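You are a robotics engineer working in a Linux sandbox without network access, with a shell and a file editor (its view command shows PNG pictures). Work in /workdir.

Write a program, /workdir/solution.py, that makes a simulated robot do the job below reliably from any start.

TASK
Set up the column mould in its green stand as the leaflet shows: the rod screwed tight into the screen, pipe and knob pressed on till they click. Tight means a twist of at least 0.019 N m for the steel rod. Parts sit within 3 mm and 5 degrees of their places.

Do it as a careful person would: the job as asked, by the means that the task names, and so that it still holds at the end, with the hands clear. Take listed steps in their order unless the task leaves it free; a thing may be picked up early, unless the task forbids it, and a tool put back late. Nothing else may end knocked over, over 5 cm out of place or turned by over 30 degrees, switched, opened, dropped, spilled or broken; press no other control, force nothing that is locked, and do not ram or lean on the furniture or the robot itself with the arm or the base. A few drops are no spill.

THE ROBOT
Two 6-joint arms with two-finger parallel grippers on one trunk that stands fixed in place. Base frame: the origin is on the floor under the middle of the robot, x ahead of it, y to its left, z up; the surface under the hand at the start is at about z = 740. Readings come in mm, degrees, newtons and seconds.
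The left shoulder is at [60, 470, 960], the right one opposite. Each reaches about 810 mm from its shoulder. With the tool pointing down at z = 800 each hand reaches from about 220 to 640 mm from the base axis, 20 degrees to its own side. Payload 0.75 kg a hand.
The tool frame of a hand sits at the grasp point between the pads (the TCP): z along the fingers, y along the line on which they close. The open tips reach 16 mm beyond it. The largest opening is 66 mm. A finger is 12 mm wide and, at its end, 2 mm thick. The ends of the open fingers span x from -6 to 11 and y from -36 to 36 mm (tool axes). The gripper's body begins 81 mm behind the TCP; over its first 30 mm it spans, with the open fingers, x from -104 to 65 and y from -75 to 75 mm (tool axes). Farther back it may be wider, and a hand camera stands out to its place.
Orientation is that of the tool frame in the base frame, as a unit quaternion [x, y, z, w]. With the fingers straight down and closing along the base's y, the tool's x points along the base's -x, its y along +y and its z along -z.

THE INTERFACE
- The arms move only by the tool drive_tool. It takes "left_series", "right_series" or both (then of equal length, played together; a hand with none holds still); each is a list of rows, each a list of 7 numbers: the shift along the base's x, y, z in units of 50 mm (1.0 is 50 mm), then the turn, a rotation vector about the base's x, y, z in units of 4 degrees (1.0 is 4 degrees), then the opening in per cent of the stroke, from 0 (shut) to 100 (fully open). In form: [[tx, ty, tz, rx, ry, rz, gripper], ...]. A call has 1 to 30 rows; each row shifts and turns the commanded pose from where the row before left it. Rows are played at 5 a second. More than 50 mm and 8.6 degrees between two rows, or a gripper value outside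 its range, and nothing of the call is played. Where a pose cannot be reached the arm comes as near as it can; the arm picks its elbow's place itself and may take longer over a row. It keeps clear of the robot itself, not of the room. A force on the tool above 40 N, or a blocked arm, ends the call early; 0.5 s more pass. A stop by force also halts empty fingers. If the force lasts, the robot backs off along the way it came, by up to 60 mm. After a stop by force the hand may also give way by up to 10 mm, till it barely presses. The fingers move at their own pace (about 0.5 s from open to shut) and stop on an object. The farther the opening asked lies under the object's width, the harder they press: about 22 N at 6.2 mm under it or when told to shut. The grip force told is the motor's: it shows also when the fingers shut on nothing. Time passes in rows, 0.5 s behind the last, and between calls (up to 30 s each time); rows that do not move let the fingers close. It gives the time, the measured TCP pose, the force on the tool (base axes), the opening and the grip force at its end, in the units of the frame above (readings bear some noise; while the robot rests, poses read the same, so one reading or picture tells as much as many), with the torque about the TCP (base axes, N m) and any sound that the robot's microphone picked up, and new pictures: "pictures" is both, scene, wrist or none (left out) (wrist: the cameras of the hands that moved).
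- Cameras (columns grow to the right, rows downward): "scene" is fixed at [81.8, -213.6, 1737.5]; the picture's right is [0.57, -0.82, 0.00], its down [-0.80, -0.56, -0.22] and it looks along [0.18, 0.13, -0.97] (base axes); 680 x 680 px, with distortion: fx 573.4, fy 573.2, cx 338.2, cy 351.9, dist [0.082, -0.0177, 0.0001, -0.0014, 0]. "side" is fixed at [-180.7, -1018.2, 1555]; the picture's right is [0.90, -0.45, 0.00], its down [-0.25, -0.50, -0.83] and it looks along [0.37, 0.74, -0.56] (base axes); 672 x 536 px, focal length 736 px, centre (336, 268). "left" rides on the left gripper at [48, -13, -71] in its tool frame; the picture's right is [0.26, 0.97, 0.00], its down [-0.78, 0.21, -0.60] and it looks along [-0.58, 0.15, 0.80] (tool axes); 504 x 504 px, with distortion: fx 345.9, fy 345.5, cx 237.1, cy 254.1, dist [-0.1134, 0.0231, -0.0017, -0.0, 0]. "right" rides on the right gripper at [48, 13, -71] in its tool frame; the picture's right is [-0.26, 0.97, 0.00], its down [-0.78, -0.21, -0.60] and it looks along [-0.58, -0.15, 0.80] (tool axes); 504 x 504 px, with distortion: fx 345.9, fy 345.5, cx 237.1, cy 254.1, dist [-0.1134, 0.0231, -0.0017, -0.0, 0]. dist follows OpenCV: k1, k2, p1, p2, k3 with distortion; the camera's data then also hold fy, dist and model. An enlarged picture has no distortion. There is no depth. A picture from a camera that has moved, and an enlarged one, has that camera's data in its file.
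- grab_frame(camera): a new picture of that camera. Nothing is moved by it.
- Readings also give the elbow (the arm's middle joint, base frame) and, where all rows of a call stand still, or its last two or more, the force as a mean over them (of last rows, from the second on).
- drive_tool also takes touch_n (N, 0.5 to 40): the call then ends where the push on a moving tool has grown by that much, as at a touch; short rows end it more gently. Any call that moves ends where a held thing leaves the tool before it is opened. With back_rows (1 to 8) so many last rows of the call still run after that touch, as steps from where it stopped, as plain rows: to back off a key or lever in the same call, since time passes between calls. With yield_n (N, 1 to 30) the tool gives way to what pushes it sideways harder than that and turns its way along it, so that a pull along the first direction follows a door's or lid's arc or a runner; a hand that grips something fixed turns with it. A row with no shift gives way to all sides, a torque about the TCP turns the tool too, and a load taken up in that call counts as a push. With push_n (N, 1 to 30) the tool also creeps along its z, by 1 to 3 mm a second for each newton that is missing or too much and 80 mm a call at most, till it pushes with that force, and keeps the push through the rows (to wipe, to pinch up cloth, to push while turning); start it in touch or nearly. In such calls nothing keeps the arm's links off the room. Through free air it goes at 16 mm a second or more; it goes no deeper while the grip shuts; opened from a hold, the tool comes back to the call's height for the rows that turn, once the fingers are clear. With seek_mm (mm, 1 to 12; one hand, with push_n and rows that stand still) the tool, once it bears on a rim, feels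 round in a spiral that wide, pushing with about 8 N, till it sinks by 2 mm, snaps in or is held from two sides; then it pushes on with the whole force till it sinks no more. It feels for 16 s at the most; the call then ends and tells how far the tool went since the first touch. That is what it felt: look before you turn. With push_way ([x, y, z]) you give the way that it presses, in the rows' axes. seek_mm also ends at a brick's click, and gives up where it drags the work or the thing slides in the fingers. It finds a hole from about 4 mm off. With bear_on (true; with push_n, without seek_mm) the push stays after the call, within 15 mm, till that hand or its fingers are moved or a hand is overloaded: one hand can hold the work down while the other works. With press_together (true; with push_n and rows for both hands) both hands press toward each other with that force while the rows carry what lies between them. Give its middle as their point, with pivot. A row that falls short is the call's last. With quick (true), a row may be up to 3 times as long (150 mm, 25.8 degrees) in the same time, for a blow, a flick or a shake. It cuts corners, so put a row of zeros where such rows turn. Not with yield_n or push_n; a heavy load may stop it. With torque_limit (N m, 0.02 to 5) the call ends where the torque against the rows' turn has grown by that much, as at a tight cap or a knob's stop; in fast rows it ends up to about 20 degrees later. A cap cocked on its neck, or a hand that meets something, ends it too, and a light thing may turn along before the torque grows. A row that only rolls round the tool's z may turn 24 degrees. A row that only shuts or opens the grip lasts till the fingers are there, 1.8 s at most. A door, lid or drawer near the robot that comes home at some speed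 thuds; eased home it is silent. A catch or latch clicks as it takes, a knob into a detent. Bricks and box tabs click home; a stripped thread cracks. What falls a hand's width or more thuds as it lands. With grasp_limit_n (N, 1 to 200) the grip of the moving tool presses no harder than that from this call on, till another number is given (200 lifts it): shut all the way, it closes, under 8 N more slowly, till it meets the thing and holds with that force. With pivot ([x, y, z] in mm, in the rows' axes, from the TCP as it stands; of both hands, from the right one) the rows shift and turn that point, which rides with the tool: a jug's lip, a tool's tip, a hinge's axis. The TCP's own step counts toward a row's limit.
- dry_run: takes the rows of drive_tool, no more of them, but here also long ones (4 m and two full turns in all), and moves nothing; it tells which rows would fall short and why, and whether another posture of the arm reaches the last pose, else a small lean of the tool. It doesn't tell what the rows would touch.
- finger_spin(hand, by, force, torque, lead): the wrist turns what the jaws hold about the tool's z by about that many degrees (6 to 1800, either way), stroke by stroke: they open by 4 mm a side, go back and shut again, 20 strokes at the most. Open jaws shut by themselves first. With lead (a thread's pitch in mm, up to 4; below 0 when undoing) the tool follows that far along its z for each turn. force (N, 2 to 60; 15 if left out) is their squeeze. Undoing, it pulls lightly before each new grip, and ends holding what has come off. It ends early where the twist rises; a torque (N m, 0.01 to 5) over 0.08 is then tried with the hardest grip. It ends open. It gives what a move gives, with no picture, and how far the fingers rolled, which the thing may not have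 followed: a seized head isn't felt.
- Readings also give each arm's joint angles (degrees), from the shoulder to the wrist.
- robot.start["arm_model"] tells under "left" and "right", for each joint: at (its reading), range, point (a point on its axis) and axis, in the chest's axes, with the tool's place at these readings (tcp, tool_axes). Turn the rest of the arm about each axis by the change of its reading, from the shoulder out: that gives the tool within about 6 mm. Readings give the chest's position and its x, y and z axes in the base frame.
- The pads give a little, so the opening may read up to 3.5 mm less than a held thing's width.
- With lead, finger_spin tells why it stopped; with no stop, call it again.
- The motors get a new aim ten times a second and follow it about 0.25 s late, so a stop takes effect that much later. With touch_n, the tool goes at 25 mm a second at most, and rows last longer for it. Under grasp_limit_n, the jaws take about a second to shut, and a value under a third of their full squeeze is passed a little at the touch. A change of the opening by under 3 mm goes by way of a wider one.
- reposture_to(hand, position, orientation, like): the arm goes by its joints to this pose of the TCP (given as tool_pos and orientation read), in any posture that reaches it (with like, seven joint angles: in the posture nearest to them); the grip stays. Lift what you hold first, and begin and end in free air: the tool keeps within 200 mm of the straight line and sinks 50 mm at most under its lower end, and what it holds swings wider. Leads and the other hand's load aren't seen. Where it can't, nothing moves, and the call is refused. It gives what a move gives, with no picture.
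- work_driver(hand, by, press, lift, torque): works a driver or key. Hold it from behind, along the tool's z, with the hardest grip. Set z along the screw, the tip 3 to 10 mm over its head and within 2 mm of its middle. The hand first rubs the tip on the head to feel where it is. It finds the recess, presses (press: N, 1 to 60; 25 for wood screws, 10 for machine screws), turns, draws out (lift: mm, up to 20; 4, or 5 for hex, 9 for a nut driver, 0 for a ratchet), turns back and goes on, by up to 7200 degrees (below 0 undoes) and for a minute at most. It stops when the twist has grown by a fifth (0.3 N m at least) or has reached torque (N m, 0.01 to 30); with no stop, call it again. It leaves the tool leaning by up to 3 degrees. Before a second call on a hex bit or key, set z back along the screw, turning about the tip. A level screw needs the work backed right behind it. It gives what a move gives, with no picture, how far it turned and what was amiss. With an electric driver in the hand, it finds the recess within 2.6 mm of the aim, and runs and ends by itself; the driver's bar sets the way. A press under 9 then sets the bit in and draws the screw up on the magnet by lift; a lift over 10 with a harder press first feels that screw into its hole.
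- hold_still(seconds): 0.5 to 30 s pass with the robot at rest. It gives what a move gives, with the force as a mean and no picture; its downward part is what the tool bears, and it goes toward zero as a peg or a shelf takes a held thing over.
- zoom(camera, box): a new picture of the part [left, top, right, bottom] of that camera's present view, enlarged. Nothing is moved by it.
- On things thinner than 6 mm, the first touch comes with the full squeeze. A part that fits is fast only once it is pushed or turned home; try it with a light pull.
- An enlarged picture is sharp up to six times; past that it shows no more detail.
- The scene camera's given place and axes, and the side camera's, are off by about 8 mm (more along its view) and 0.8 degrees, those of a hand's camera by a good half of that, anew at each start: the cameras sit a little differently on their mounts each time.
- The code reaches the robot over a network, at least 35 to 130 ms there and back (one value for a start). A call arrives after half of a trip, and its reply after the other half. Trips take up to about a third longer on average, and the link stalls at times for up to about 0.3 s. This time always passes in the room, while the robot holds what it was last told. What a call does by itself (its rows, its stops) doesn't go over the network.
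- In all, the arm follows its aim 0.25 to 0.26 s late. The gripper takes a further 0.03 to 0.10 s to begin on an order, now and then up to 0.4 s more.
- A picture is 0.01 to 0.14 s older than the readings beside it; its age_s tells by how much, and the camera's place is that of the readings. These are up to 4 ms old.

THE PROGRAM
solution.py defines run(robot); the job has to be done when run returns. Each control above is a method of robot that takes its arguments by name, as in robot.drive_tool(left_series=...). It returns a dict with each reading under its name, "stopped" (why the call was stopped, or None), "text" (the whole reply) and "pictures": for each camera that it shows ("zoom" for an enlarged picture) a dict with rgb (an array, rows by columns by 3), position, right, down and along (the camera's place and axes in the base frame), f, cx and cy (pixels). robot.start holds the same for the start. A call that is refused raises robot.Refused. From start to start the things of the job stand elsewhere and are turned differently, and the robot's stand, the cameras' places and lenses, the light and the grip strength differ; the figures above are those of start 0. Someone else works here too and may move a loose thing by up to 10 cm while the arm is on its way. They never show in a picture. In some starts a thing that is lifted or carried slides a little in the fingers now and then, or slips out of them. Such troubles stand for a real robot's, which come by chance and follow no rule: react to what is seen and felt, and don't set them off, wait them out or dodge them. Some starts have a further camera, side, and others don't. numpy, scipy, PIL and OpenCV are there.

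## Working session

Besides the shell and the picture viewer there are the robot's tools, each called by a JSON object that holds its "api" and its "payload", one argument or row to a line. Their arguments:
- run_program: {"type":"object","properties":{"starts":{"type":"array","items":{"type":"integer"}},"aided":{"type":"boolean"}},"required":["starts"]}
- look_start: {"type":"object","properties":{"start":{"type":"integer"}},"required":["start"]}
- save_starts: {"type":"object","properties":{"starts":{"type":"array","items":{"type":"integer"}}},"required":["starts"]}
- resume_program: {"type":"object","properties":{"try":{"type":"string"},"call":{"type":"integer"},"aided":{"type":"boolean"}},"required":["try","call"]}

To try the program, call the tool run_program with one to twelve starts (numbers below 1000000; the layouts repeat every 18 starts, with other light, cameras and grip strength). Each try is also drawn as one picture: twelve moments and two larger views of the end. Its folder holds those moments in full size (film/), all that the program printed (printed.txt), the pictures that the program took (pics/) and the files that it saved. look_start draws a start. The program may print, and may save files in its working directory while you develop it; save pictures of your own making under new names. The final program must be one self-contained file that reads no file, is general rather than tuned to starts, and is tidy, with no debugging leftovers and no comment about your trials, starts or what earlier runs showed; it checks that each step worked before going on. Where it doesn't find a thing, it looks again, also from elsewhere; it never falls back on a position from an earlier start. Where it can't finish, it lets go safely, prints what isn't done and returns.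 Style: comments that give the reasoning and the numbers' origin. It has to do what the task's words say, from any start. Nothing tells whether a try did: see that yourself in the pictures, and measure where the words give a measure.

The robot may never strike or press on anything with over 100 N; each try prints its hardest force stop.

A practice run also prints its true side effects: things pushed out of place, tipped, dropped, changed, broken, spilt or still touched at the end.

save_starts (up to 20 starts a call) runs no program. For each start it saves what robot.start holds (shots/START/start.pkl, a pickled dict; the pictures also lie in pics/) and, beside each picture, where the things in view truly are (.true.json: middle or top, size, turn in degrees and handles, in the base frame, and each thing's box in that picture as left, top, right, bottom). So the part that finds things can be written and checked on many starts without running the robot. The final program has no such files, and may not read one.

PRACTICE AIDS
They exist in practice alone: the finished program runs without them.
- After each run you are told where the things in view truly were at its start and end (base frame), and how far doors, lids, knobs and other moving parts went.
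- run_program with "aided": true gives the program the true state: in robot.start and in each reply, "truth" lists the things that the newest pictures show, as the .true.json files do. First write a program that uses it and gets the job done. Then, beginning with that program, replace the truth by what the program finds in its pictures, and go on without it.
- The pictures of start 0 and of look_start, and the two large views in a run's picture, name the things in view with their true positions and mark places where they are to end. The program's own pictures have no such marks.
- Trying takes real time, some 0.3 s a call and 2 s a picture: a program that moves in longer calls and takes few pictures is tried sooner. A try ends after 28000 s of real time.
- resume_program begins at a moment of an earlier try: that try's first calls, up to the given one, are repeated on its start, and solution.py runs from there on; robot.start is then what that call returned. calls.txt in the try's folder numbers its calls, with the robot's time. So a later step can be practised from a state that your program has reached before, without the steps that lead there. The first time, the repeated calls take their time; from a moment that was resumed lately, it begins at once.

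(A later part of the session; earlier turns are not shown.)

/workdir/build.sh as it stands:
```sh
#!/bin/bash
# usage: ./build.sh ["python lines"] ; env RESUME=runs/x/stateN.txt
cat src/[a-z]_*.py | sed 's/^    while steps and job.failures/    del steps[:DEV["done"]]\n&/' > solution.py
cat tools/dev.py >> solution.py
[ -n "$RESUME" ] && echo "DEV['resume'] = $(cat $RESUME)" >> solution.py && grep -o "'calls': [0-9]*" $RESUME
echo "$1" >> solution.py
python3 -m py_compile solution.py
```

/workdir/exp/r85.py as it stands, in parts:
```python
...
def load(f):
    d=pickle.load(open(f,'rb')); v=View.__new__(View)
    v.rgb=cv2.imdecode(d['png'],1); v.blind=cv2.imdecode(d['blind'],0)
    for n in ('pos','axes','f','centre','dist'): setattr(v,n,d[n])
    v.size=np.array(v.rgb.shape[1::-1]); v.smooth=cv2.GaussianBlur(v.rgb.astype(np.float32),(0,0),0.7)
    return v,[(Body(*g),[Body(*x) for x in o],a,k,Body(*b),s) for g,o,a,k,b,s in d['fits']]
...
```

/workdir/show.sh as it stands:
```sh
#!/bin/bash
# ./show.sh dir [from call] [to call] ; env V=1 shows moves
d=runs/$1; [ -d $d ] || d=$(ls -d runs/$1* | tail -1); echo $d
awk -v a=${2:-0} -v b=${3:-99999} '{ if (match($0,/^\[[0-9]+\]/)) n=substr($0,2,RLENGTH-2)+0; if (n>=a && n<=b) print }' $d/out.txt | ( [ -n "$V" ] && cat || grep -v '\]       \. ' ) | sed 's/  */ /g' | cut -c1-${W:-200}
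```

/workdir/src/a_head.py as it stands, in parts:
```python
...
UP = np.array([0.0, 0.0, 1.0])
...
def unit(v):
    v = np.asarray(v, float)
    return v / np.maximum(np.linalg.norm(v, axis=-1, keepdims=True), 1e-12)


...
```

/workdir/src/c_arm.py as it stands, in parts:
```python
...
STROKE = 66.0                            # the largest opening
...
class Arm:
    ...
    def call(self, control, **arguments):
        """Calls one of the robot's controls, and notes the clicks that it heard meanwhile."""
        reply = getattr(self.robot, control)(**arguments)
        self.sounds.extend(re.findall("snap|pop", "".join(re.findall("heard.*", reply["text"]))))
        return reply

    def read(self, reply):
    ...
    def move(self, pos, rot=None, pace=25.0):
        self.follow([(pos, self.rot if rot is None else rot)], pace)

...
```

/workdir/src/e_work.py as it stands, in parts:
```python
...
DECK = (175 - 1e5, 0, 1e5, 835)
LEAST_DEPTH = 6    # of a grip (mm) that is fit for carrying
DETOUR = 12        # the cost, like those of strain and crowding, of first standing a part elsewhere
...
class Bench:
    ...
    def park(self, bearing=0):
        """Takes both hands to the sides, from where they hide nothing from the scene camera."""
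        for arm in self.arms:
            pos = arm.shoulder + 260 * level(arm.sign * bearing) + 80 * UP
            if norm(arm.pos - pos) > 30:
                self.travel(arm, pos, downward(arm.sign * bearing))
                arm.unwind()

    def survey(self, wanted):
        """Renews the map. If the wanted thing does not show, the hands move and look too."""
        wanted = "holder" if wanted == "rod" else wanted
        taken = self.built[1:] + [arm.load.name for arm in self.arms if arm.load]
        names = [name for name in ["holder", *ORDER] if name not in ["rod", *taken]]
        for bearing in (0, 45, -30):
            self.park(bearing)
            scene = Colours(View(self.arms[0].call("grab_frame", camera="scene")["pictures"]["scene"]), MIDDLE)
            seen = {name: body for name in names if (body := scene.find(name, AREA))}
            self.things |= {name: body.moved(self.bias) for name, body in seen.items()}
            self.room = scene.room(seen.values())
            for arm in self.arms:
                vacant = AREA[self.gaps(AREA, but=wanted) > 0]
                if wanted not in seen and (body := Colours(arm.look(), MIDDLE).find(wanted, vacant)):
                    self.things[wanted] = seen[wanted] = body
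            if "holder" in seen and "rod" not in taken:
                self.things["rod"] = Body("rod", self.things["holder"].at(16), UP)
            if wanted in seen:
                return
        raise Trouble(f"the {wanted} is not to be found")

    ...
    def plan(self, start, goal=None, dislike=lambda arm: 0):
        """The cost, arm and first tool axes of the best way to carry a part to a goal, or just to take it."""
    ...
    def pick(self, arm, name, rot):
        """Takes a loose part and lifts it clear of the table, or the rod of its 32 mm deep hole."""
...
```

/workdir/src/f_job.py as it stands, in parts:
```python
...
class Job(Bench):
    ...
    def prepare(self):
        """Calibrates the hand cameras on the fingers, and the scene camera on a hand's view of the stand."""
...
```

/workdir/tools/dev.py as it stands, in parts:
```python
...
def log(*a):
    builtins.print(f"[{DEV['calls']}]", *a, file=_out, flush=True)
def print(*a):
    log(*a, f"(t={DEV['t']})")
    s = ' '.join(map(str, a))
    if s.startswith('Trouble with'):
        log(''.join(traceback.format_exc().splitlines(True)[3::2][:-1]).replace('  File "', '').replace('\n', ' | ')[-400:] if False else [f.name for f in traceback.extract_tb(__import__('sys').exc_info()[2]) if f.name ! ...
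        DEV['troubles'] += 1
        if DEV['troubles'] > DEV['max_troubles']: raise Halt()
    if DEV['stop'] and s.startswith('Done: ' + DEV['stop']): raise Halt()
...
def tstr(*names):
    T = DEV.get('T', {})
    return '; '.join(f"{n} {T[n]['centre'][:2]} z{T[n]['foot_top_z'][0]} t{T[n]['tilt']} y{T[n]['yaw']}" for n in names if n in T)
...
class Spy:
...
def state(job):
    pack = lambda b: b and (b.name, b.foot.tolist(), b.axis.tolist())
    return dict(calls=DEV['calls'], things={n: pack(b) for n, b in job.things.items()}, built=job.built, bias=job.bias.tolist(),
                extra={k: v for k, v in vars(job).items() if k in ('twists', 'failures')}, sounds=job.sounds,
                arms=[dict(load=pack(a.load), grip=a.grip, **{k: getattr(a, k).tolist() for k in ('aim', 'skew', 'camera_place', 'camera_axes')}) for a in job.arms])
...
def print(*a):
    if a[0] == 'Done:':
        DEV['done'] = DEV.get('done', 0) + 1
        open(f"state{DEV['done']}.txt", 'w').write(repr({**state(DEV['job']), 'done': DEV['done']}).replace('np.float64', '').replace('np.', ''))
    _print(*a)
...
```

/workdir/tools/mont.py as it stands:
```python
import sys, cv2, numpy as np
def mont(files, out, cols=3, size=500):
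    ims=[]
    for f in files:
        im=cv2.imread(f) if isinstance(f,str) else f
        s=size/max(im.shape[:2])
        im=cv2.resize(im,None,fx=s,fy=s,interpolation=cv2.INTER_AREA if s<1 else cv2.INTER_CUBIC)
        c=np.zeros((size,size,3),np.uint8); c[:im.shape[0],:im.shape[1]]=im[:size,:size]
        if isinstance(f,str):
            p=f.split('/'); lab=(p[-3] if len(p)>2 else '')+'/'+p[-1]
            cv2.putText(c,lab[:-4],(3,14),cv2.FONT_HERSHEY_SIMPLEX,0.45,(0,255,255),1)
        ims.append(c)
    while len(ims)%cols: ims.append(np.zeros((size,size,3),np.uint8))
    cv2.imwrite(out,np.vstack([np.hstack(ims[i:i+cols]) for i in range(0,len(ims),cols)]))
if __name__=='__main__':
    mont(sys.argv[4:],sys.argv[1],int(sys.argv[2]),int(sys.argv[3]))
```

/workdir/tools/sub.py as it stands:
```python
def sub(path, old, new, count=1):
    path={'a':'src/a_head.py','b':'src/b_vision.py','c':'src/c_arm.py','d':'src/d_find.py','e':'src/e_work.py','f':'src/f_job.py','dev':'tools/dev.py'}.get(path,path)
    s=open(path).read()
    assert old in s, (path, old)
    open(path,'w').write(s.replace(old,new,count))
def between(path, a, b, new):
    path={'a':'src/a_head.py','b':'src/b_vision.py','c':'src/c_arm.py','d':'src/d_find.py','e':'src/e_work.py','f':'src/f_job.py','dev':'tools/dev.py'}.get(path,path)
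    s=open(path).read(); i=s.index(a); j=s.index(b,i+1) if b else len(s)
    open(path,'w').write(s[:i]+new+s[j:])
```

```bash
cd /workdir && V=1 W=190 ./show.sh 058_start114 395 450; ls runs/058_start114/pics | tail -30; python3 tools/mont.py tmp/a.png 2 700 $(ls runs/058_start114/pics/*scene*.png | tail -1) $(ls runs/058_start114/film/* | tail -1)
```

```text
runs/058_start114
[396] . move right [393.5 -95.4 971.7] err [ 1.3 1.1 -5.7] 0.9 F [ 0.1 0.1 -7.2]
[396] Done: the rod screwed tight (t=536.9)
[397] . move right [ 383.3 -147.8 1009.1] err [ 0.3 1.1 -2.6] 0.4 F [14.9 15.3 4.4]
[398] . move right [ 349.5 -313.3 1012.6] err [-2.1 -3.8 0.9] 0.4 F [11.2 7.1 3.5]
[399] . move right [ 323.6 -466.6 1042.4] err [3.4 3.4 2.5] 0.5 F [10.9 2.5 2.9]
[400] . move right [ 318.9 -471.9 1039.5] err [-1.3 -1.9 -0.4] 0.3 F [8.3 0.7 4.5]
[401] survey pipe bias [ 7.3 -13.6] {'holder': [576, -234], 'stand': [16, -13], 'pipe': [10, -13], 'guide': [16, -9], 'collar': [10, -13], 'knob': [12, -6]}
[401] plan pipe [536.6 170. ]->[536.6 170. ] left cost 0.9 lean 25 yaw 0
[401] plan pipe [536.6 170. ]->[414.8 -98.6] left cost 7.4 lean 45 yaw 45
[401] plan pipe [536.6 170. ]->[536.6 170. ] left cost 0.9 lean 25 yaw 0
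[402] . move left [ 342.4 423.1 1016.1] err [ 2.2 -1. -2.8] 0.5 F [0.4 1. 6. ]
[403] . move left [393.1 287.1 952.9] err [-6.5 -1. -4.8] 0.8 F [-6.7 6.2 -0.1]
[404] . move left [456.9 151.8 889.7] err [-2.1 -0.3 -6.8] 0.3 F [-7. 10.7 2.3]
[405] . move left [458.8 151.3 894.1] err [-0.2 -0.8 -2.4] 0.4 F [-0.1 0.8 -8.4]
[406] fit pipe [524.4 187. 735.4] tilt [0.1 3.8] q 1.00 n 145 moved [-12.2 17.1 -3.1] | pipe [527.0, 183.0] z740.0 t0 y-100.0
[407] fit pipe [524.3 187.2 734.9] tilt [0.2 3.9] q 1.00 n 307 moved [-0. 0.2 -0.5] | pipe [527.0, 183.0] z740.0 t0 y-100.0
[407] skew left [ 3.9 -0.2 0. ]
[408] . move left [521. 198.8 882.9] err [ 1.6 2.1 -4.9] 0.7 F [-10.3 7.9 3. ]
[409] fit pipe [529.6 191.7 738.1] tilt [0.1 0.1] q 0.99 n 181 moved [ 4.7 -6.2 0.2] | pipe [527.0, 183.0] z740.0 t0 y-100.0
[410] . move left [524. 191.7 873.1] err [-0.3 0.9 0. ] 0.3 F [-7.9 7.8 3.3]
[411] . n pipe miss [-0.2 -1.2] h 121.0 push 0.1 F [-6.4 6. 4.1] w 66.3 | pipe [527.0, 183.0] z740.0 t0 y-100.0
[412] . n pipe miss [ 1.4 -2.8] h 118.6 push -0.2 F [-0.8 -0.2 4.8] w 66.3 | pipe [527.0, 183.0] z740.0 t0 y-100.0
[413] . n pipe miss [ 0.7 -0.5] h 116.2 push -4.1 F [ 3.3 -5. 0.8] w 66.3 | pipe [527.0, 183.0] z740.0 t0 y-100.0
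[414] . n pipe miss [-0.9 1.2] h 108.1 push 0.4 F [ 1.7 -2.2 5.9] w 66.3 | pipe [527.0, 183.0] z740.0 t0 y-100.0
[415] . n pipe miss [-1.6 2.1] h 100.9 push -0.8 F [-9.5 8. 3.2] w 66.3 | pipe [527.0, 183.0] z740.0 t0 y-100.0
[416] . n pipe miss [-1.3 -0. ] h 98.2 push -0.1 F [-8.8 8.3 4.1] w 66.3 | pipe [527.0, 183.0] z740.0 t0 y-100.0
[417] . n pipe miss [-0.2 -0.4] h 95.5 push -0.4 F [-10. 8.1 3.8] w 66.3 | pipe [527.0, 183.0] z740.0 t0 y-100.0
[418] . n pipe miss [-0. -0.6] h 95.3 push 0.2 F [-9.8 8.1 4.5] w 66.3 | pipe [527.0, 183.0] z740.0 t0 y-100.0
[418] feed pipe to 95: 95.3 n 8 miss [-0. -0.6] push 0.2 | pipe [527.0, 183.0] z740.0 t0 y-100.0
[419] grip left 0 -> 50.9
[420] . move left [525.1 189.5 862.7] err [-0.1 0.1 -5.7] 0.3 F [-0.3 1.2 -8.7]
[421] fit pipe [530. 190.1 758. ] tilt [0. 0.2] q 1.00 n 209 moved [ 0.9 -1.3 0.6] | pipe [528.0, 182.0] z759.0 t0 y-100.0
[421] load pipe pinch [-0.4 0.1 0.4] h 94.8 axis [-44.8 -0.1] w 50.9
[422] !! drive_tool stopped=stopped in row 7 (left hand): the held thing left the tool; the commanded pose is now the measured one ['stopped in row 7 (left hand): the held thing left the too
[422] Trouble with the pipe in the cup: stopped in row 7 (left hand): the held thing left the tool; the commanded pose is now the measured one (t=570.3)
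[422] ['run', '<lambda>', 'put_in', 'lay_in', 'bring', 'travel', 'follow', 'drive']
[423] . move left [ 525.3 187.5 1017.7] err [-0.3 0.1 -3.8] 0.3 F [ 2.4 -2.4 5.2]
[424] grip left 9 -> 8.2
[425] . move left [ 508.6 207.5 1017.2] err [-0.8 -1.8 -0.9] 0.4 F [ 11.3 -12.3 1.6]
[426] . move left [ 415.5 336.5 1034.3] err [ 0.7 -3.2 5.3] 1.3 F [11. -6. 1.6]
[427] . move left [ 317.2 471.1 1039.9] err [-3. 1.1 0. ] 0.7 F [ 8.9 -0.5 0.6]
[428] . move left [ 319.4 470.5 1039.8] err [-0.8 0.5 -0.1] 0.4 F [-4.1 0.5 0.1]
[429] survey stand bias [ 7.3 -13.6] {'holder': [576, -234], 'stand': [16, -13], 'guide': [16, -9], 'collar': [10, -13], 'knob': [14, -6]}
[430] . move right [ 322. -425.4 1030.4] err [-1.3 -2.1 -0.3] 0.2 F [11. 0.5 4.5]
[431] . move right [ 334.9 -280. 997.2] err [-1.4 -2.5 -7.1] 1.8 F [-7.3 -4.1 -1.2]
[432] . move right [ 337. -276.6 1006. ] err [0.7 0.9 1.7] 0.5 F [ 3.1 0. -6.9]
[433] fit mould to rod [398.3 -79.7 743.9] tilt [-0.1 -1.5] q 0.96 n 92 moved [-16.5 18.9 3.9] | stand [399.0, -86.0] z740.0 t0 y-86.0
[434] fit mould to rod [398.3 -79.4 743.3] tilt [-0.1 -1.8] q 0.97 n 109 moved [-0. 0.3 -0.7] | stand [399.0, -86.0] z740.0 t0 y-86.0
[434] skew right [-0.4 -2.8 0.1]
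[435] fit pipe [394.7 -93.9 760. ] tilt [2.5 1.8] q 0.20 n 265 moved [-3.1 -5.9 5.1] | pipe [514.0, 264.0] z736.0 t90 y-170.0
[436] . move right [ 332.5 -323. 1015.9] err [-0.3 2. 1.4] 0.7 F [ 3.2 1.4 -5.7]
[437] . move right [ 321.5 -468.9 1037.5] err [ 1.3 1.1 -2.4] 1.0 F [-9.2 0.2 -6.5]
[438] . move right [ 320.8 -470.3 1041. ] err [ 0.6 -0.3 1.1] 0.8 F [ 5.6 -1.1 -2.2]
[440] fit pipe [468.1 313.5 739.7] tilt [ 0. -0.] q 0.24 n 88 moved [-1.9 -1.5 -0.3] | pipe [514.0, 264.0] z736.0 t90 y-170.0
[440] fit pipe [791.6 590.9 739.6] tilt [-0. -0.] q 0.14 n 41 moved [-1.4 -0.1 -0.4] | pipe [514.0, 264.0] z736.0 t90 y-170.0
[440] fit pipe [793.6 531.6 739.7] tilt [-0. 0.] q 0.14 n 38 moved [-1.4 1.6 -0.3] | pipe [514.0, 264.0] z736.0 t90 y-170.0
[440] fit pipe [499.9 366. 740.9] tilt [0.1 0.1] q 0.21 n 47 moved [12.4 8.5 0.9] | pipe [514.0, 264.0] z736.0 t90 y-170.0
[442] . move left [ 300.8 423.9 1042. ] err [ 0.2 -0.5 2.2] 0.6 F [11. -0.3 4.9]
[443] . move left [ 244.7 285. 1036.1] err [ 0.7 -1.2 -3.8] 1.0 F [-5.6 6. -5.2]
[444] . move left [ 244.5 285.9 1040.2] err [ 0.5 -0.3 0.3] 0.4 F [ 3.1 -1.2 -4. ]
[445] . move right [ 301.9 -425.4 1042.3] err [ 0.3 -1.1 1.6] 0.3 F [11.2 1.3 3.7]
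[446] . move right [ 244.5 -289.3 1033.6] err [ 0.5 -3.1 -6.3] 1.0 F [-6. -6.7 -4.2]
[447] . move right [ 243.7 -284.1 1041.5] err [-0.3 2.1 1.6] 0.4 F [ 2.4 0.4 -7.6]
[449] fit pipe [421.1 324.6 739.4] tilt [0. 0.] q 0.36 n 76 moved [-3.9 2.1 -0.6] | pipe [514.0, 264.0] z736.0 t90 y-170.0
[449] fit pipe [607. 71.6 740.9] tilt [-0. -0.] q 0.30 n 43 moved [ 0.8 -4.6 0.9] | pipe [514.0, 264.0] z736.0 t90 y-170.0
[449] fit pipe [558.6 101.3 739.4] tilt [-0. 0.] q 0.14 n 44 moved [-3.9 -1.2 -0.6] | pipe [514.0, 264.0] z736.0 t90 y-170.0
[449] fit pipe [685. 36.7 740.6] tilt [-0. -0.] q 0.47 n 35 moved [5. 1.7 0.6] | pipe [514.0, 264.0] z736.0 t90 y-170.0
[450] fit pipe [432.9 134.7 739.5] tilt [ 0. -0.] q 0.22 n 47 moved [-2.1 -0.3 -0.5] | pipe [514.0, 264.0] z736.0 t90 y-170.0
[450] fit pipe [656.5 62. 739.9] tilt [-0. 0.] q 0.29 n 56 moved [-0.1 -0.5 -0.1] | pipe [514.0, 264.0] z736.0 t90 y-170.0
[450] fit pipe [598.8 24.1 739.5] tilt [ 0. -0.] q 0.15 n 62 moved [-2.5 1.1 -0.5] | pipe [514.0, 264.0] z736.0 t90 y-170.0
[450] fit pipe [ 636.7 -119.6 740.4] tilt [ 0. -0.] q 0.35 n 65 moved [1.2 0.4 0.4] | pipe [514.0, 264.0] z736.0 t90 y-170.0
575_left.json
575_left.png
576_right.json
576_right.png
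583_scene.json
583_scene.png
584_left.json
584_left.png
585_right.json
585_right.png
594_scene.json
594_scene.png
598_right.json
598_right.png
599_zoom.json
599_zoom.png
600_zoom.json
600_zoom.png
605_scene.json
605_scene.png
606_left.json
606_left.png
607_right.json
607_right.png
614_scene.json
614_scene.png
615_left.json
615_left.png
616_right.json
616_right.png
```

View /workdir/runs/058_start114/film.png

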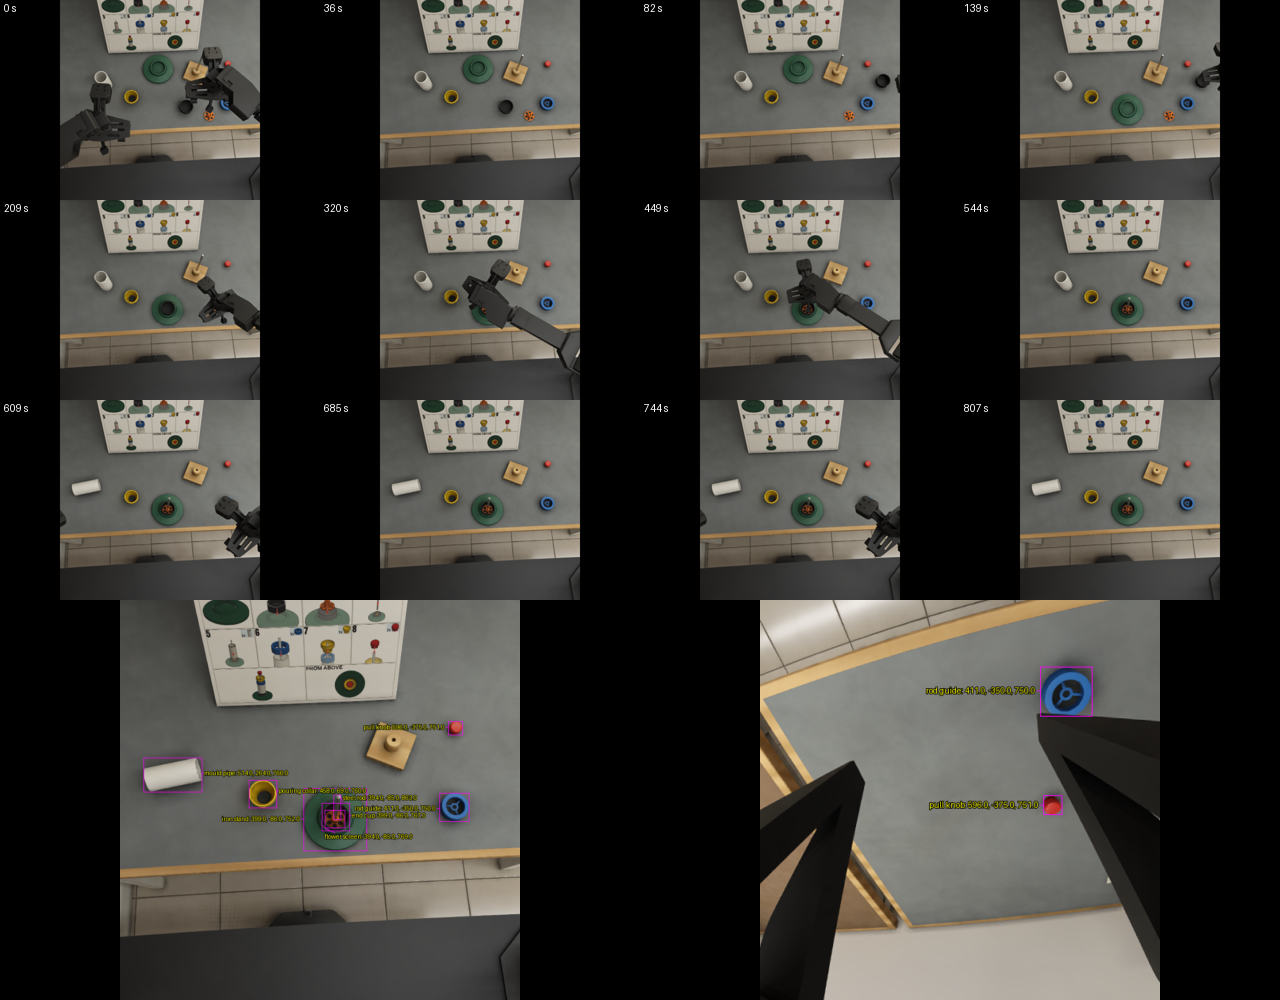

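```bash
cd /workdir && ls -d runs/* | wc -l; grep -lE "left the tool|slipped out" runs/*/out.txt runs/*/printed.txt 2>/dev/null | while read f; do echo "$f: $(grep -E 'Trouble.*(left the tool|slipped out)' $f | cut -c1-110 | tr '\n' '|')"; done; echo; grep -h "thud" runs/*/out.txt | cut -c1-160 | head -20; python3 - <<'E'
import pickle,glob
d=pickle.load(open(sorted(glob.glob('shots/*/start.pkl'))[0],'rb'))
print(d['arm_model']['left']['range'], d['arm_model']['right']['range'])
E
```

```text
188
runs/047_start39/out.txt: [558] Trouble with the pipe in the cup: the pipe slipped out of the fingers (t=803.8)|
runs/047_start46/out.txt: [417] Trouble with the pipe in the cup: stopped in row 6 (right hand): the held thing left the tool; the comma|
runs/047_start48/out.txt: [390] Trouble with the pipe in the cup: stopped in row 5 (right hand): the held thing left the tool; the comma|
runs/047_start50/out.txt: [41] Trouble with bringing the stand within reach: stopped in row 12 (right hand): the held thing left the too|[71] Trouble with the cup in the stand: stopped in row 3 (right hand): the held thing left the tool; the comma|
runs/048_start57/out.txt: [570] Trouble with the guide on the pipe: stopped in row 5 (right hand): the held thing left the tool; the com|
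runs/053_start90/out.txt: [101] Trouble with the cup in the stand: stopped in row 8 (left hand): the held thing left the tool; the comma|
runs/058_start114/out.txt: [422] Trouble with the pipe in the cup: stopped in row 7 (left hand): the held thing left the tool; the comman|
runs/023_start15/printed.txt: 

[560]    !! drive_tool stopped=None ['heard: thud']
[390]    !! drive_tool stopped=stopped in row 5 (right hand): the held thing left the tool; the commanded pose is now the measured one ['heard: thud', 'stopped 
[[-175.0, 175.0], [-104.0, 70.0], [0.0, 0.0], [2.0, 178.0], [-175.0, 175.0], [-105.0, 126.0], [-175.0, 175.0]] [[-175.0, 175.0], [-104.0, 70.0], [0.0, 0.0], [2.0, 178.0], [-175.0, 175.0], [-105.0, 126.0], [-175.0, 175.0]]
```

```bash
cd /workdir && for r in 047_start46 047_start48 047_start50 048_start57 053_start90; do echo "== $r $(grep -c Done: runs/$r/out.txt)"; n=$(grep -E 'Trouble.*(left the tool)' runs/$r/out.txt | tail -1 | sed 's/^\[\([0-9]*\)\].*/\1/'); V=1 W=150 ./show.sh $r $((n-2)) $((n+1)) | grep -v "run'" | cut -c1-130;  W=150 ./show.sh $r $n $((n+40)) | grep -E "fit (pipe|guide|cup)" | head -2; done; ls -d runs/04[5-9]* runs/05* | wc -l
```

```text
== 047_start46 14
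runs/047_start46
[415] fit pipe [ 302.2 -183.1 771.8] tilt [-0.7 -0.6] q 0.77 n 197 moved [1.2 1.3 6.1] | pipe [304.0, -186.0] z747.0 t1 y-141.0
[415] fit pipe [ 302.5 -182.8 747.7] tilt [-0.7 -0.6] q 1.00 n 234 moved [ 1.5 1.6 -8. ] | pipe [304.0, -186.0] z747.0 t1 y-141.0
[415] load pipe pinch [ 0.9 -0.1 -0.5] h 113.3 axis [-29.4 0.7] w 49.9
[415] Trouble with the pipe in the cup: the pipe slid down to the fingertips (t=578.8)
[416] . move right [ 301.3 -187.1 898.5] err [-0.3 0.7 -1.5] 0.5 F [ 0.6 1.7 -9.2]
[417] !! drive_tool stopped=stopped in row 6 (right hand): the held thing left the tool; the commanded pose is now the measured on
[417] Trouble with the pipe in the cup: stopped in row 6 (right hand): the held thing left the tool; the commanded pose is now the
[418] . move right [ 342. -174.5 892. ] err [-0.5 -0.2 -0.3] 0.2 F [ 6.2 5.3 -0.3]
[430] fit pipe [ 343.4 -179.7 739.6] tilt [-0. 0.4] q 1.00 n 161 moved [5.6 0.5 0.4] | pipe [345.0, -179.0] z740.0 t0 y-150.0
[431] fit pipe [ 343.3 -179.8 739.3] tilt [-0. 0.4] q 1.00 n 299 moved [-0.2 -0.1 -0.3] | pipe [345.0, -179.0] z740.0 t0 y-150.0
== 047_start48 6
runs/047_start48
[388] fit pipe [280.7 86.8 762.2] tilt [1.2 0.1] q 0.67 n 223 moved [-0.6 0. -1.5] | pipe [284.0, 83.0] z740.0 t1 y76.0
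[388] fit pipe [280.2 86.7 741.8] tilt [1.2 0.1] q 0.99 n 227 moved [ -1. -0. -11.9] | pipe [284.0, 83.0] z740.0 t1 y76.0
[388] load pipe pinch [ 0.4 0. -0.2] h 116.6 axis [-31.2 -0.1] w 49.9
[388] Trouble with the pipe in the cup: the pipe slid down to the fingertips (t=545.8)
[389] . move right [279.6 83.7 892.5] err [-0.5 -1.1 -7.5] 0.8 F [ 1.2 4.7 -8. ]
[390] !! drive_tool stopped=stopped in row 5 (right hand): the held thing left the tool; the commanded pose is now the measured on
[390] Trouble with the pipe in the cup: stopped in row 5 (right hand): the held thing left the tool; the commanded pose is now the
[391] . move right [297.8 72.5 968.3] err [-0.1 0.1 0.1] 0.1 F [-3.2 -8. -1.3]
[405] fit pipe [315.6 -62.5 758.2] tilt [0.5 1. ] q 0.11 n 250 moved [-2.5 -6. -1.1] | pipe [521.0, 144.0] z729.0 t90 y-152.0
[411] fit pipe [681.9 523.1 739.7] tilt [-0. -0.] q 0.04 n 67 moved [-1.4 -0.2 -0.3] | pipe [521.0, 144.0] z729.0 t90 y-152.0
== 047_start50 14
runs/047_start50
[69] . move right [ 296.1 -162. 791.1] err [-1. -1.1 -2.7] 0.5 F [ -1.4 -1.9 -10.4]
[70] fit cup [ 295.9 -163.5 762.4] tilt [0.2 0.4] q 1.00 n 145 moved [-0. -0.1 -0. ] | cup [297.0, -165.0] z762.0 t0 y-8.0
[70] load cup pinch [-0.4 -0. 0.1] h 17.3 axis [-10.6 -0.5] w 58.0
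[70] viewpoint [0. 0. 0.] yaw -0 doubt 0.13
[71] !! drive_tool stopped=stopped in row 3 (right hand): the held thing left the tool; the commanded pose is now the measured one
[71] Trouble with the cup in the stand: stopped in row 3 (right hand): the held thing left the tool; the commanded pose is now the
[72] . move right [ 296.4 -162. 828.7] err [0. 0.1 0. ] 0.0 F [-1.4 -1.9 -1.9]
[85] fit cup [ 311.2 -166.1 739.4] tilt [ 0.2 -0.6] q 0.99 n 134 moved [ 0.5 2.4 -0.3] | cup [311.0, -168.0] z740.0 t0 y-10.0
[86] fit cup [ 311.1 -166.7 739.6] tilt [0. 0.2] q 0.92 n 182 moved [-0.1 -0.6 0.3] | cup [311.0, -168.0] z740.0 t0 y-10.0
== 048_start57 14
runs/048_start57
[568] . n miss [ 346.4 -220.2] h 760.0 push -6.8 F [ 5.9 5.1 -0.8] w 66.0 | 
[569] grip right 0 -> 57.8
[570] !! drive_tool stopped=stopped in row 5 (right hand): the held thing left the tool; the commanded pose is now the measured on
[570] Trouble with the guide on the pipe: stopped in row 5 (right hand): the held thing left the tool; the commanded pose is now t
[571] . move right [ 344.8 -219.3 785. ] err [0. 0. 0.] 0.0 F [-0.2 0.5 0. ]
[584] fit guide [ 347.7 -224.9 739.4] tilt [-0.5 -0.4] q 0.94 n 197 moved [17. 7.9 -0.6] | guide [346.0, -226.0] z740.0 t0 y82.0
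[585] fit guide [ 347.2 -225. 739.5] tilt [-0.5 -0.5] q 0.91 n 349 moved [-0.4 -0.1 0.2] | guide [346.0, -226.0] z740.0 t0 y82.0
== 053_start90 14
runs/053_start90
[99] . move left [469.7 161.5 790. ] err [-2. 1.6 -1.5] 0.9 F [-1.7 0.6 -9.3]
[100] fit cup [470.4 161. 760.9] tilt [ 0.5 -0.3] q 0.99 n 144 moved [-0.1 -1.3 -0.1] | cup [472.0, 163.0] z763.0 t1 y149.0
[100] load cup pinch [ 0.2 -0. -0.1] h 17.7 axis [-20.1 0.2] w 57.7
[100] viewpoint [0. 0. 0.] yaw 15 doubt 0.13
[101] !! drive_tool stopped=stopped in row 8 (left hand): the held thing left the tool; the commanded pose is now the measured one
[101] Trouble with the cup in the stand: stopped in row 8 (left hand): the held thing left the tool; the commanded pose is now the
[102] . move left [419.2 102.8 864.2] err [-0.1 0.6 -0.4] 0.1 F [ 6.4 -7.3 0.7]
[115] fit cup [472.2 178.2 734.4] tilt [ 0.6 -0.3] q 0.94 n 129 moved [-4.2 -3.6 -5.5] | cup [478.0, 179.0] z740.0 t0 y153.0
[116] fit cup [471.7 178.6 734.6] tilt [ 0.8 -0.4] q 0.87 n 188 moved [-0.5 0.5 0.2] | cup [478.0, 179.0] z740.0 t0 y153.0
111
```

```bash
cd /workdir && python3 - <<'E'
exec(open('tools/sub.py').read())
sub('e','for bearing in (0, 45, -30):','for bearing in BEARINGS:')
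sub('f','for bearing in (0, 45, -30):','for bearing in BEARINGS:')
sub('e','LEAST_DEPTH = 6 ','# How far parked arms are swung in turn: only inward, as a wall may stand right beside the robot.\nBEARINGS = (0, 45, 20)\nLEAST_DEPTH = 6 ')
E
mkdir -p old/v12 && cp src/*.py old/v12/ && cat src/[a-z]_*.py > old/final2.py
cat > exp/drops.py <<'E'
def run(robot):
    robot = Spy(robot); job = Job(robot); job.prepare()
    rng = np.random.default_rng(int(abs(robot.start['left_tool_pos'][0] * 10)))
    for name in ["cup", "screen", "guide", "collar", "knob", "pipe", "rod"]:
        try:
            job.survey(name)
            _, arm, rot = job.plan(job.things[name], job.things[name] if name == 'rod' else None)
            job.pick(arm, name, rot)
            h = rng.uniform(20, 90) if name in ('cup', 'screen', 'rod') else rng.uniform(100, 220)
            way = unit((np.array([400, 0, 0]) - arm.pos) * [1, 1, 0])
            arm.move(arm.pos + UP * h + way * rng.uniform(0, 60))
            rows = [[*(way * 0.5), 0, 0, 0, 0]] * 1 + [[*(way * 0.5), 0, 0, 0, min(100, (arm.width + 6) / .66)]] * 3
            arm.read(arm.call('drive_tool', **{arm.side + '_series': [[float(v) for v in r] for r in rows]}))
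            arm.aim = arm.q; arm.load = None; arm.grip = STROKE
            arm.move(arm.pos + UP * 50)
            job.park()
            robot.grab_frame(camera='scene')
            log('DROP', name, round(h), tstr(name))
        except Trouble as t:
            log('DROPFAIL', name, t)
            for a in job.arms: a.load = None
    open("state1.txt", 'w').write(repr({**state(job), 'done': 1}).replace('np.float64', '').replace('np.', ''))
E
./build.sh "$(cat exp/drops.py)"
```

```text
(no output)
```

{"api": "run_program", "payload": {
  "starts": [0,1,2,3,4,5,6,7],
  "aided": true
}}

```text
start 0: the program ran to its end; ended at 275 s after 197 calls; force stops 0; side effects: col pipe was dropped, not set down; col rod was dropped, not set down; picture: runs/059_start0/film.png
truly, at the start (base frame, mm): iron stand middle [402.0, -37.0, 752.0], turned 5.0 degrees; end cup middle [474.0, 163.0, 753.0], turned 149.0 degrees; flower screen middle [324.0, -408.0, 751.0], turned -115.0 degrees; rod guide middle [285.0, -298.0, 750.0], turned -140.0 degrees; pouring collar middle [241.0, 115.0, 760.0], turned -49.0 degrees; steel rod middle [398.0, -278.0, 843.0], turned -90.0 degrees; mould pipe middle [253.0, -13.0, 795.0], turned -131.0 degrees; pull knob middle [402.0, -410.0, 751.0], turned -21.0 degrees; rod holder middle [398.0, -278.0, 764.0], turned -90.0 degrees; column mould leaflet middle [644.0, -205.0, 873.0], turned -100.0 degrees
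truly, at the end (base frame, mm): iron stand middle [402.0, -37.0, 752.0], turned 5.0 degrees; end cup middle [435.0, 98.0, 753.0], turned 149.0 degrees; flower screen middle [408.0, -365.0, 751.0], turned -118.0 degrees; rod guide middle [337.0, -141.0, 750.0], turned -119.0 degrees; pouring collar middle [245.0, 251.0, 765.0], turned 142.0 degrees; steel rod middle [380.0, -114.0, 744.0], turned -127.0 degrees; mould pipe middle [233.0, 56.0, 766.0], turned -125.0 degrees; pull knob middle [372.0, -363.0, 753.0], turned -160.0 degrees; rod holder middle [398.0, -279.0, 764.0], turned -90.0 degrees

start 1: the program ran to its end; ended at 305 s after 222 calls; force stops 0; side effects: col funnel is still touched; picture: runs/059_start1/film.png
truly, at the start (base frame, mm): iron stand middle [478.0, -4.0, 752.0], turned 169.0 degrees; end cup middle [258.0, 116.0, 753.0], turned -80.0 degrees; flower screen middle [454.0, 143.0, 751.0], turned 154.0 degrees; rod guide middle [282.0, -155.0, 750.0], turned 98.0 degrees; pouring collar middle [324.0, -20.0, 760.0], turned 128.0 degrees; steel rod middle [402.0, -166.0, 843.0], turned -64.0 degrees; mould pipe middle [519.0, 241.0, 795.0], turned -150.0 degrees; pull knob middle [303.0, -290.0, 751.0], turned -174.0 degrees; rod holder middle [402.0, -166.0, 764.0], turned -64.0 degrees
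truly, at the end (base frame, mm): iron stand middle [478.0, -4.0, 752.0], turned 169.0 degrees; end cup middle [284.0, 86.0, 753.0], turned -82.0 degrees; flower screen middle [426.0, 98.0, 753.0], turned -30.0 degrees; rod guide middle [298.0, -108.0, 750.0], turned -60.0 degrees; pouring collar middle [193.0, 66.0, 760.0], turned 67.0 degrees; steel rod middle [371.0, -47.0, 752.0], turned -153.0 degrees; mould pipe middle [435.0, 279.0, 766.0], turned -126.0 degrees; pull knob middle [328.0, -218.0, 751.0], turned -172.0 degrees; rod holder middle [400.0, -168.0, 764.0], turned -64.0 degrees

start 2: the program ran to its end; ended at 353 s after 263 calls; force stops 0; side effects: col pipe on the floor; picture: runs/059_start2/film.png
truly, at the start (base frame, mm): iron stand middle [520.0, -86.0, 752.0], turned 2.0 degrees; end cup middle [648.0, 33.0, 753.0], turned 3.0 degrees; flower screen middle [565.0, -432.0, 751.0], turned 160.0 degrees; rod guide middle [388.0, -149.0, 750.0], turned -177.0 degrees; pouring collar middle [462.0, 194.0, 760.0], turned -71.0 degrees; steel rod middle [499.0, -249.0, 843.0], turned -92.0 degrees; mould pipe middle [558.0, 43.0, 795.0], turned -173.0 degrees; pull knob middle [365.0, -328.0, 751.0], turned 117.0 degrees; rod holder middle [499.0, -249.0, 764.0], turned -92.0 degrees
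truly, at the end (base frame, mm): iron stand middle [520.0, -86.0, 752.0], turned 2.0 degrees; end cup middle [648.0, 33.0, 753.0], turned 3.0 degrees; flower screen middle [542.0, -376.0, 751.0], turned 159.0 degrees; rod guide middle [400.0, -107.0, 750.0], turned -178.0 degrees; pouring collar middle [465.0, 299.0, 765.0], turned 18.0 degrees; steel rod middle [412.0, -113.0, 765.0], turned -135.0 degrees; mould pipe middle [384.0, 42.0, 26.0], turned -62.0 degrees; pull knob middle [380.0, -253.0, 751.0], turned 115.0 degrees; rod holder middle [498.0, -250.0, 764.0], turned -94.0 degrees

start 3: the program ran to its end; ended at 306 s after 219 calls; force stops 0; side effects: none; picture: runs/059_start3/film.png
truly, at the start (base frame, mm): iron stand middle [419.0, 3.0, 752.0], turned -86.0 degrees; end cup middle [277.0, 58.0, 753.0], turned -159.0 degrees; flower screen middle [443.0, -141.0, 751.0], turned -19.0 degrees; rod guide middle [392.0, -310.0, 750.0], turned 89.0 degrees; pouring collar middle [303.0, 180.0, 760.0], turned -100.0 degrees; steel rod middle [539.0, -170.0, 843.0], turned -100.0 degrees; mould pipe middle [436.0, 149.0, 795.0], turned -25.0 degrees; pull knob middle [258.0, -81.0, 751.0], turned 78.0 degrees; rod holder middle [539.0, -170.0, 764.0], turned -100.0 degrees
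truly, at the end (base frame, mm): iron stand middle [419.0, 3.0, 752.0], turned -86.0 degrees; end cup middle [328.0, 37.0, 757.0], turned -160.0 degrees; flower screen middle [413.0, -126.0, 751.0], turned -9.0 degrees; rod guide middle [400.0, -242.0, 750.0], turned 89.0 degrees; pouring collar middle [293.0, 97.0, 765.0], turned -29.0 degrees; steel rod middle [395.0, -75.0, 744.0], turned -117.0 degrees; mould pipe middle [427.0, 180.0, 766.0], turned -2.0 degrees; pull knob middle [314.0, -52.0, 751.0], turned 77.0 degrees

start 4: the program ran to its end; ended at 283 s after 212 calls; force stops 0; side effects: none; picture: runs/059_start4/film.png
truly, at the start (base frame, mm): iron stand middle [535.0, 41.0, 752.0], turned 89.0 degrees; end cup middle [368.0, 162.0, 753.0], turned 18.0 degrees; flower screen middle [299.0, -231.0, 751.0], turned -180.0 degrees; rod guide middle [450.0, -97.0, 750.0], turned 51.0 degrees; pouring collar middle [576.0, 176.0, 760.0], turned -44.0 degrees; steel rod middle [561.0, -142.0, 843.0], turned -98.0 degrees; mould pipe middle [478.0, 202.0, 795.0], turned 149.0 degrees; pull knob middle [336.0, 41.0, 751.0], turned -154.0 degrees; rod holder middle [561.0, -142.0, 764.0], turned -98.0 degrees
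truly, at the end (base frame, mm): iron stand middle [535.0, 41.0, 752.0], turned 89.0 degrees; end cup middle [380.0, 80.0, 753.0], turned 18.0 degrees; flower screen middle [339.0, -139.0, 751.0], turned 179.0 degrees; rod guide middle [427.0, -75.0, 750.0], turned 50.0 degrees; pouring collar middle [597.0, 132.0, 765.0], turned 96.0 degrees; steel rod middle [477.0, -12.0, 744.0], turned -156.0 degrees; mould pipe middle [478.0, 201.0, 795.0], turned 149.0 degrees; pull knob middle [367.0, 22.0, 751.0], turned -154.0 degrees

start 5: the program ran to its end; ended at 290 s after 209 calls; force stops 0; side effects: none; picture: runs/059_start5/film.png
truly, at the start (base frame, mm): iron stand middle [457.0, 19.0, 752.0], turned 169.0 degrees; end cup middle [316.0, -73.0, 753.0], turned -75.0 degrees; flower screen middle [417.0, -312.0, 751.0], turned -47.0 degrees; rod guide middle [318.0, -181.0, 750.0], turned 105.0 degrees; pouring collar middle [405.0, 264.0, 760.0], turned 122.0 degrees; steel rod middle [438.0, -178.0, 843.0], turned -124.0 degrees; mould pipe middle [321.0, 83.0, 795.0], turned -156.0 degrees; pull knob middle [614.0, -70.0, 751.0], turned -53.0 degrees; rod holder middle [438.0, -178.0, 764.0], turned -124.0 degrees
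truly, at the end (base frame, mm): iron stand middle [457.0, 19.0, 752.0], turned 169.0 degrees; end cup middle [331.0, -54.0, 753.0], turned -76.0 degrees; flower screen middle [409.0, -278.0, 751.0], turned -45.0 degrees; rod guide middle [330.0, -159.0, 750.0], turned 105.0 degrees; pouring collar middle [463.0, 168.0, 760.0], turned 121.0 degrees; steel rod middle [393.0, -42.0, 751.0], turned -150.0 degrees; mould pipe middle [313.0, 94.0, 766.0], turned -96.0 degrees; pull knob middle [634.0, -126.0, 751.0], turned -54.0 degrees; rod holder middle [438.0, -179.0, 764.0], turned -124.0 degrees

start 6: the program ran to its end; ended at 294 s after 215 calls; force stops 0; side effects: none; picture: runs/059_start6/film.png
truly, at the start (base frame, mm): iron stand middle [594.0, -55.0, 752.0], turned -89.0 degrees; end cup middle [405.0, -169.0, 753.0], turned -85.0 degrees; flower screen middle [361.0, -268.0, 751.0], turned 102.0 degrees; rod guide middle [411.0, -350.0, 750.0], turned 75.0 degrees; pouring collar middle [458.0, 69.0, 760.0], turned 126.0 degrees; steel rod middle [562.0, -225.0, 843.0], turned -116.0 degrees; mould pipe middle [527.0, 183.0, 795.0], turned -100.0 degrees; pull knob middle [596.0, -375.0, 751.0], turned -19.0 degrees; rod holder middle [562.0, -225.0, 764.0], turned -116.0 degrees
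truly, at the end (base frame, mm): iron stand middle [594.0, -55.0, 752.0], turned -89.0 degrees; end cup middle [404.0, -111.0, 753.0], turned -88.0 degrees; flower screen middle [350.0, -262.0, 751.0], turned 102.0 degrees; rod guide middle [424.0, -274.0, 750.0], turned 74.0 degrees; pouring collar middle [398.0, 30.0, 765.0], turned 110.0 degrees; steel rod middle [495.0, -105.0, 744.0], turned -168.0 degrees; mould pipe middle [459.0, 227.0, 766.0], turned -155.0 degrees; pull knob middle [582.0, -340.0, 751.0], turned -7.0 degrees; rod holder middle [562.0, -225.0, 764.0], turned -116.0 degrees

start 7: the program ran to its end; ended at 291 s after 219 calls; force stops 0; side effects: col rod was dropped, not set down; col pipe was dropped, not set down; picture: runs/059_start7/film.png
truly, at the start (base frame, mm): iron stand middle [427.0, 49.0, 752.0], turned -88.0 degrees; end cup middle [262.0, -114.0, 753.0], turned -35.0 degrees; flower screen middle [265.0, -227.0, 751.0], turned -101.0 degrees; rod guide middle [405.0, -303.0, 750.0], turned 107.0 degrees; pouring collar middle [585.0, 140.0, 760.0], turned -109.0 degrees; steel rod middle [421.0, -100.0, 843.0], turned -72.0 degrees; mould pipe middle [570.0, 242.0, 795.0], turned 97.0 degrees; pull knob middle [529.0, -185.0, 751.0], turned 37.0 degrees; rod holder middle [421.0, -100.0, 764.0], turned -72.0 degrees
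truly, at the end (base frame, mm): iron stand middle [427.0, 49.0, 752.0], turned -88.0 degrees; end cup middle [324.0, -31.0, 769.0], turned -36.0 degrees; flower screen middle [300.0, -182.0, 751.0], turned -91.0 degrees; rod guide middle [409.0, -242.0, 750.0], turned 104.0 degrees; pouring collar middle [534.0, 128.0, 760.0], turned -110.0 degrees; steel rod middle [265.0, 25.0, 744.0], turned 86.0 degrees; mould pipe middle [524.0, 283.0, 766.0], turned 22.0 degrees; pull knob middle [641.0, -41.0, 753.0], turned -57.0 degrees
```

```bash
cd /workdir; grep -h DROP runs/059_*/out.txt | sed 's/^\[[0-9]*\] //' | awk '{print $1,$2,$3,$7,$8,$9,$10,$11}' | sort -k2,2 -s | awk '{a[$2]=a[$2] " | " $3 " " $4 " " $5} END{for(k in a) print k, a[k]}'; python3 tools/mont.py tmp/a.png 4 480 $(for d in runs/059_*; do ls $d/pics/*scene.png | tail -1; done)
```

```text
rod  | 71 z738.0 t90 | 31 z739.0 t96 | 34 z759.0 t90 | 29 z738.0 t90 | 62 z738.0 t90 | 66 z739.0 t95 | 88 z740.0 t90 | 79 z739.0 t90
screen  | the seen where | 73 z722.0 t130 | 47 z740.0 t0 | 30 z740.0 t0 | 53 z740.0 t0 | 51 z740.0 t0 | 83 z740.0 t0 | 89 z740.0 t0
pipe  | 208 z735.0 t90 | 135 z732.0 t90 | 121 z-11.0 t90 | 153 z732.0 t90 | stopped (left hand): | 114 z737.0 t90 | 143 z730.0 t90 | 195 z735.0 t90
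guide  | 161 z740.0 t0 | 174 z740.0 t180 | 148 z740.0 t0 | 125 z740.0 t0 | 179 z740.0 t0 | 185 z740.0 t0 | 210 z740.0 t0 | 212 z740.0 t0
knob  | 186 z734.0 t79 | 209 z740.0 t0 | 140 z740.0 t0 | 181 z740.0 t0 | 134 z740.0 t0 | the seen where | 195 z740.0 t0 | 205 z734.0 t79
cup  | 36 z740.0 t0 | 32 z740.0 t0 | the above the | 71 z738.0 t9 | 69 z740.0 t0 | 35 z740.0 t0 | 34 z740.0 t0 | 83 z740.0 t90
collar  | 166 z720.0 t69 | 107 z740.0 t180 | 214 z740.0 t0 | 215 z721.0 t69 | 144 z725.0 t69 | 214 z740.0 t0 | 182 z725.0 t69 | 142 z740.0 t0
```

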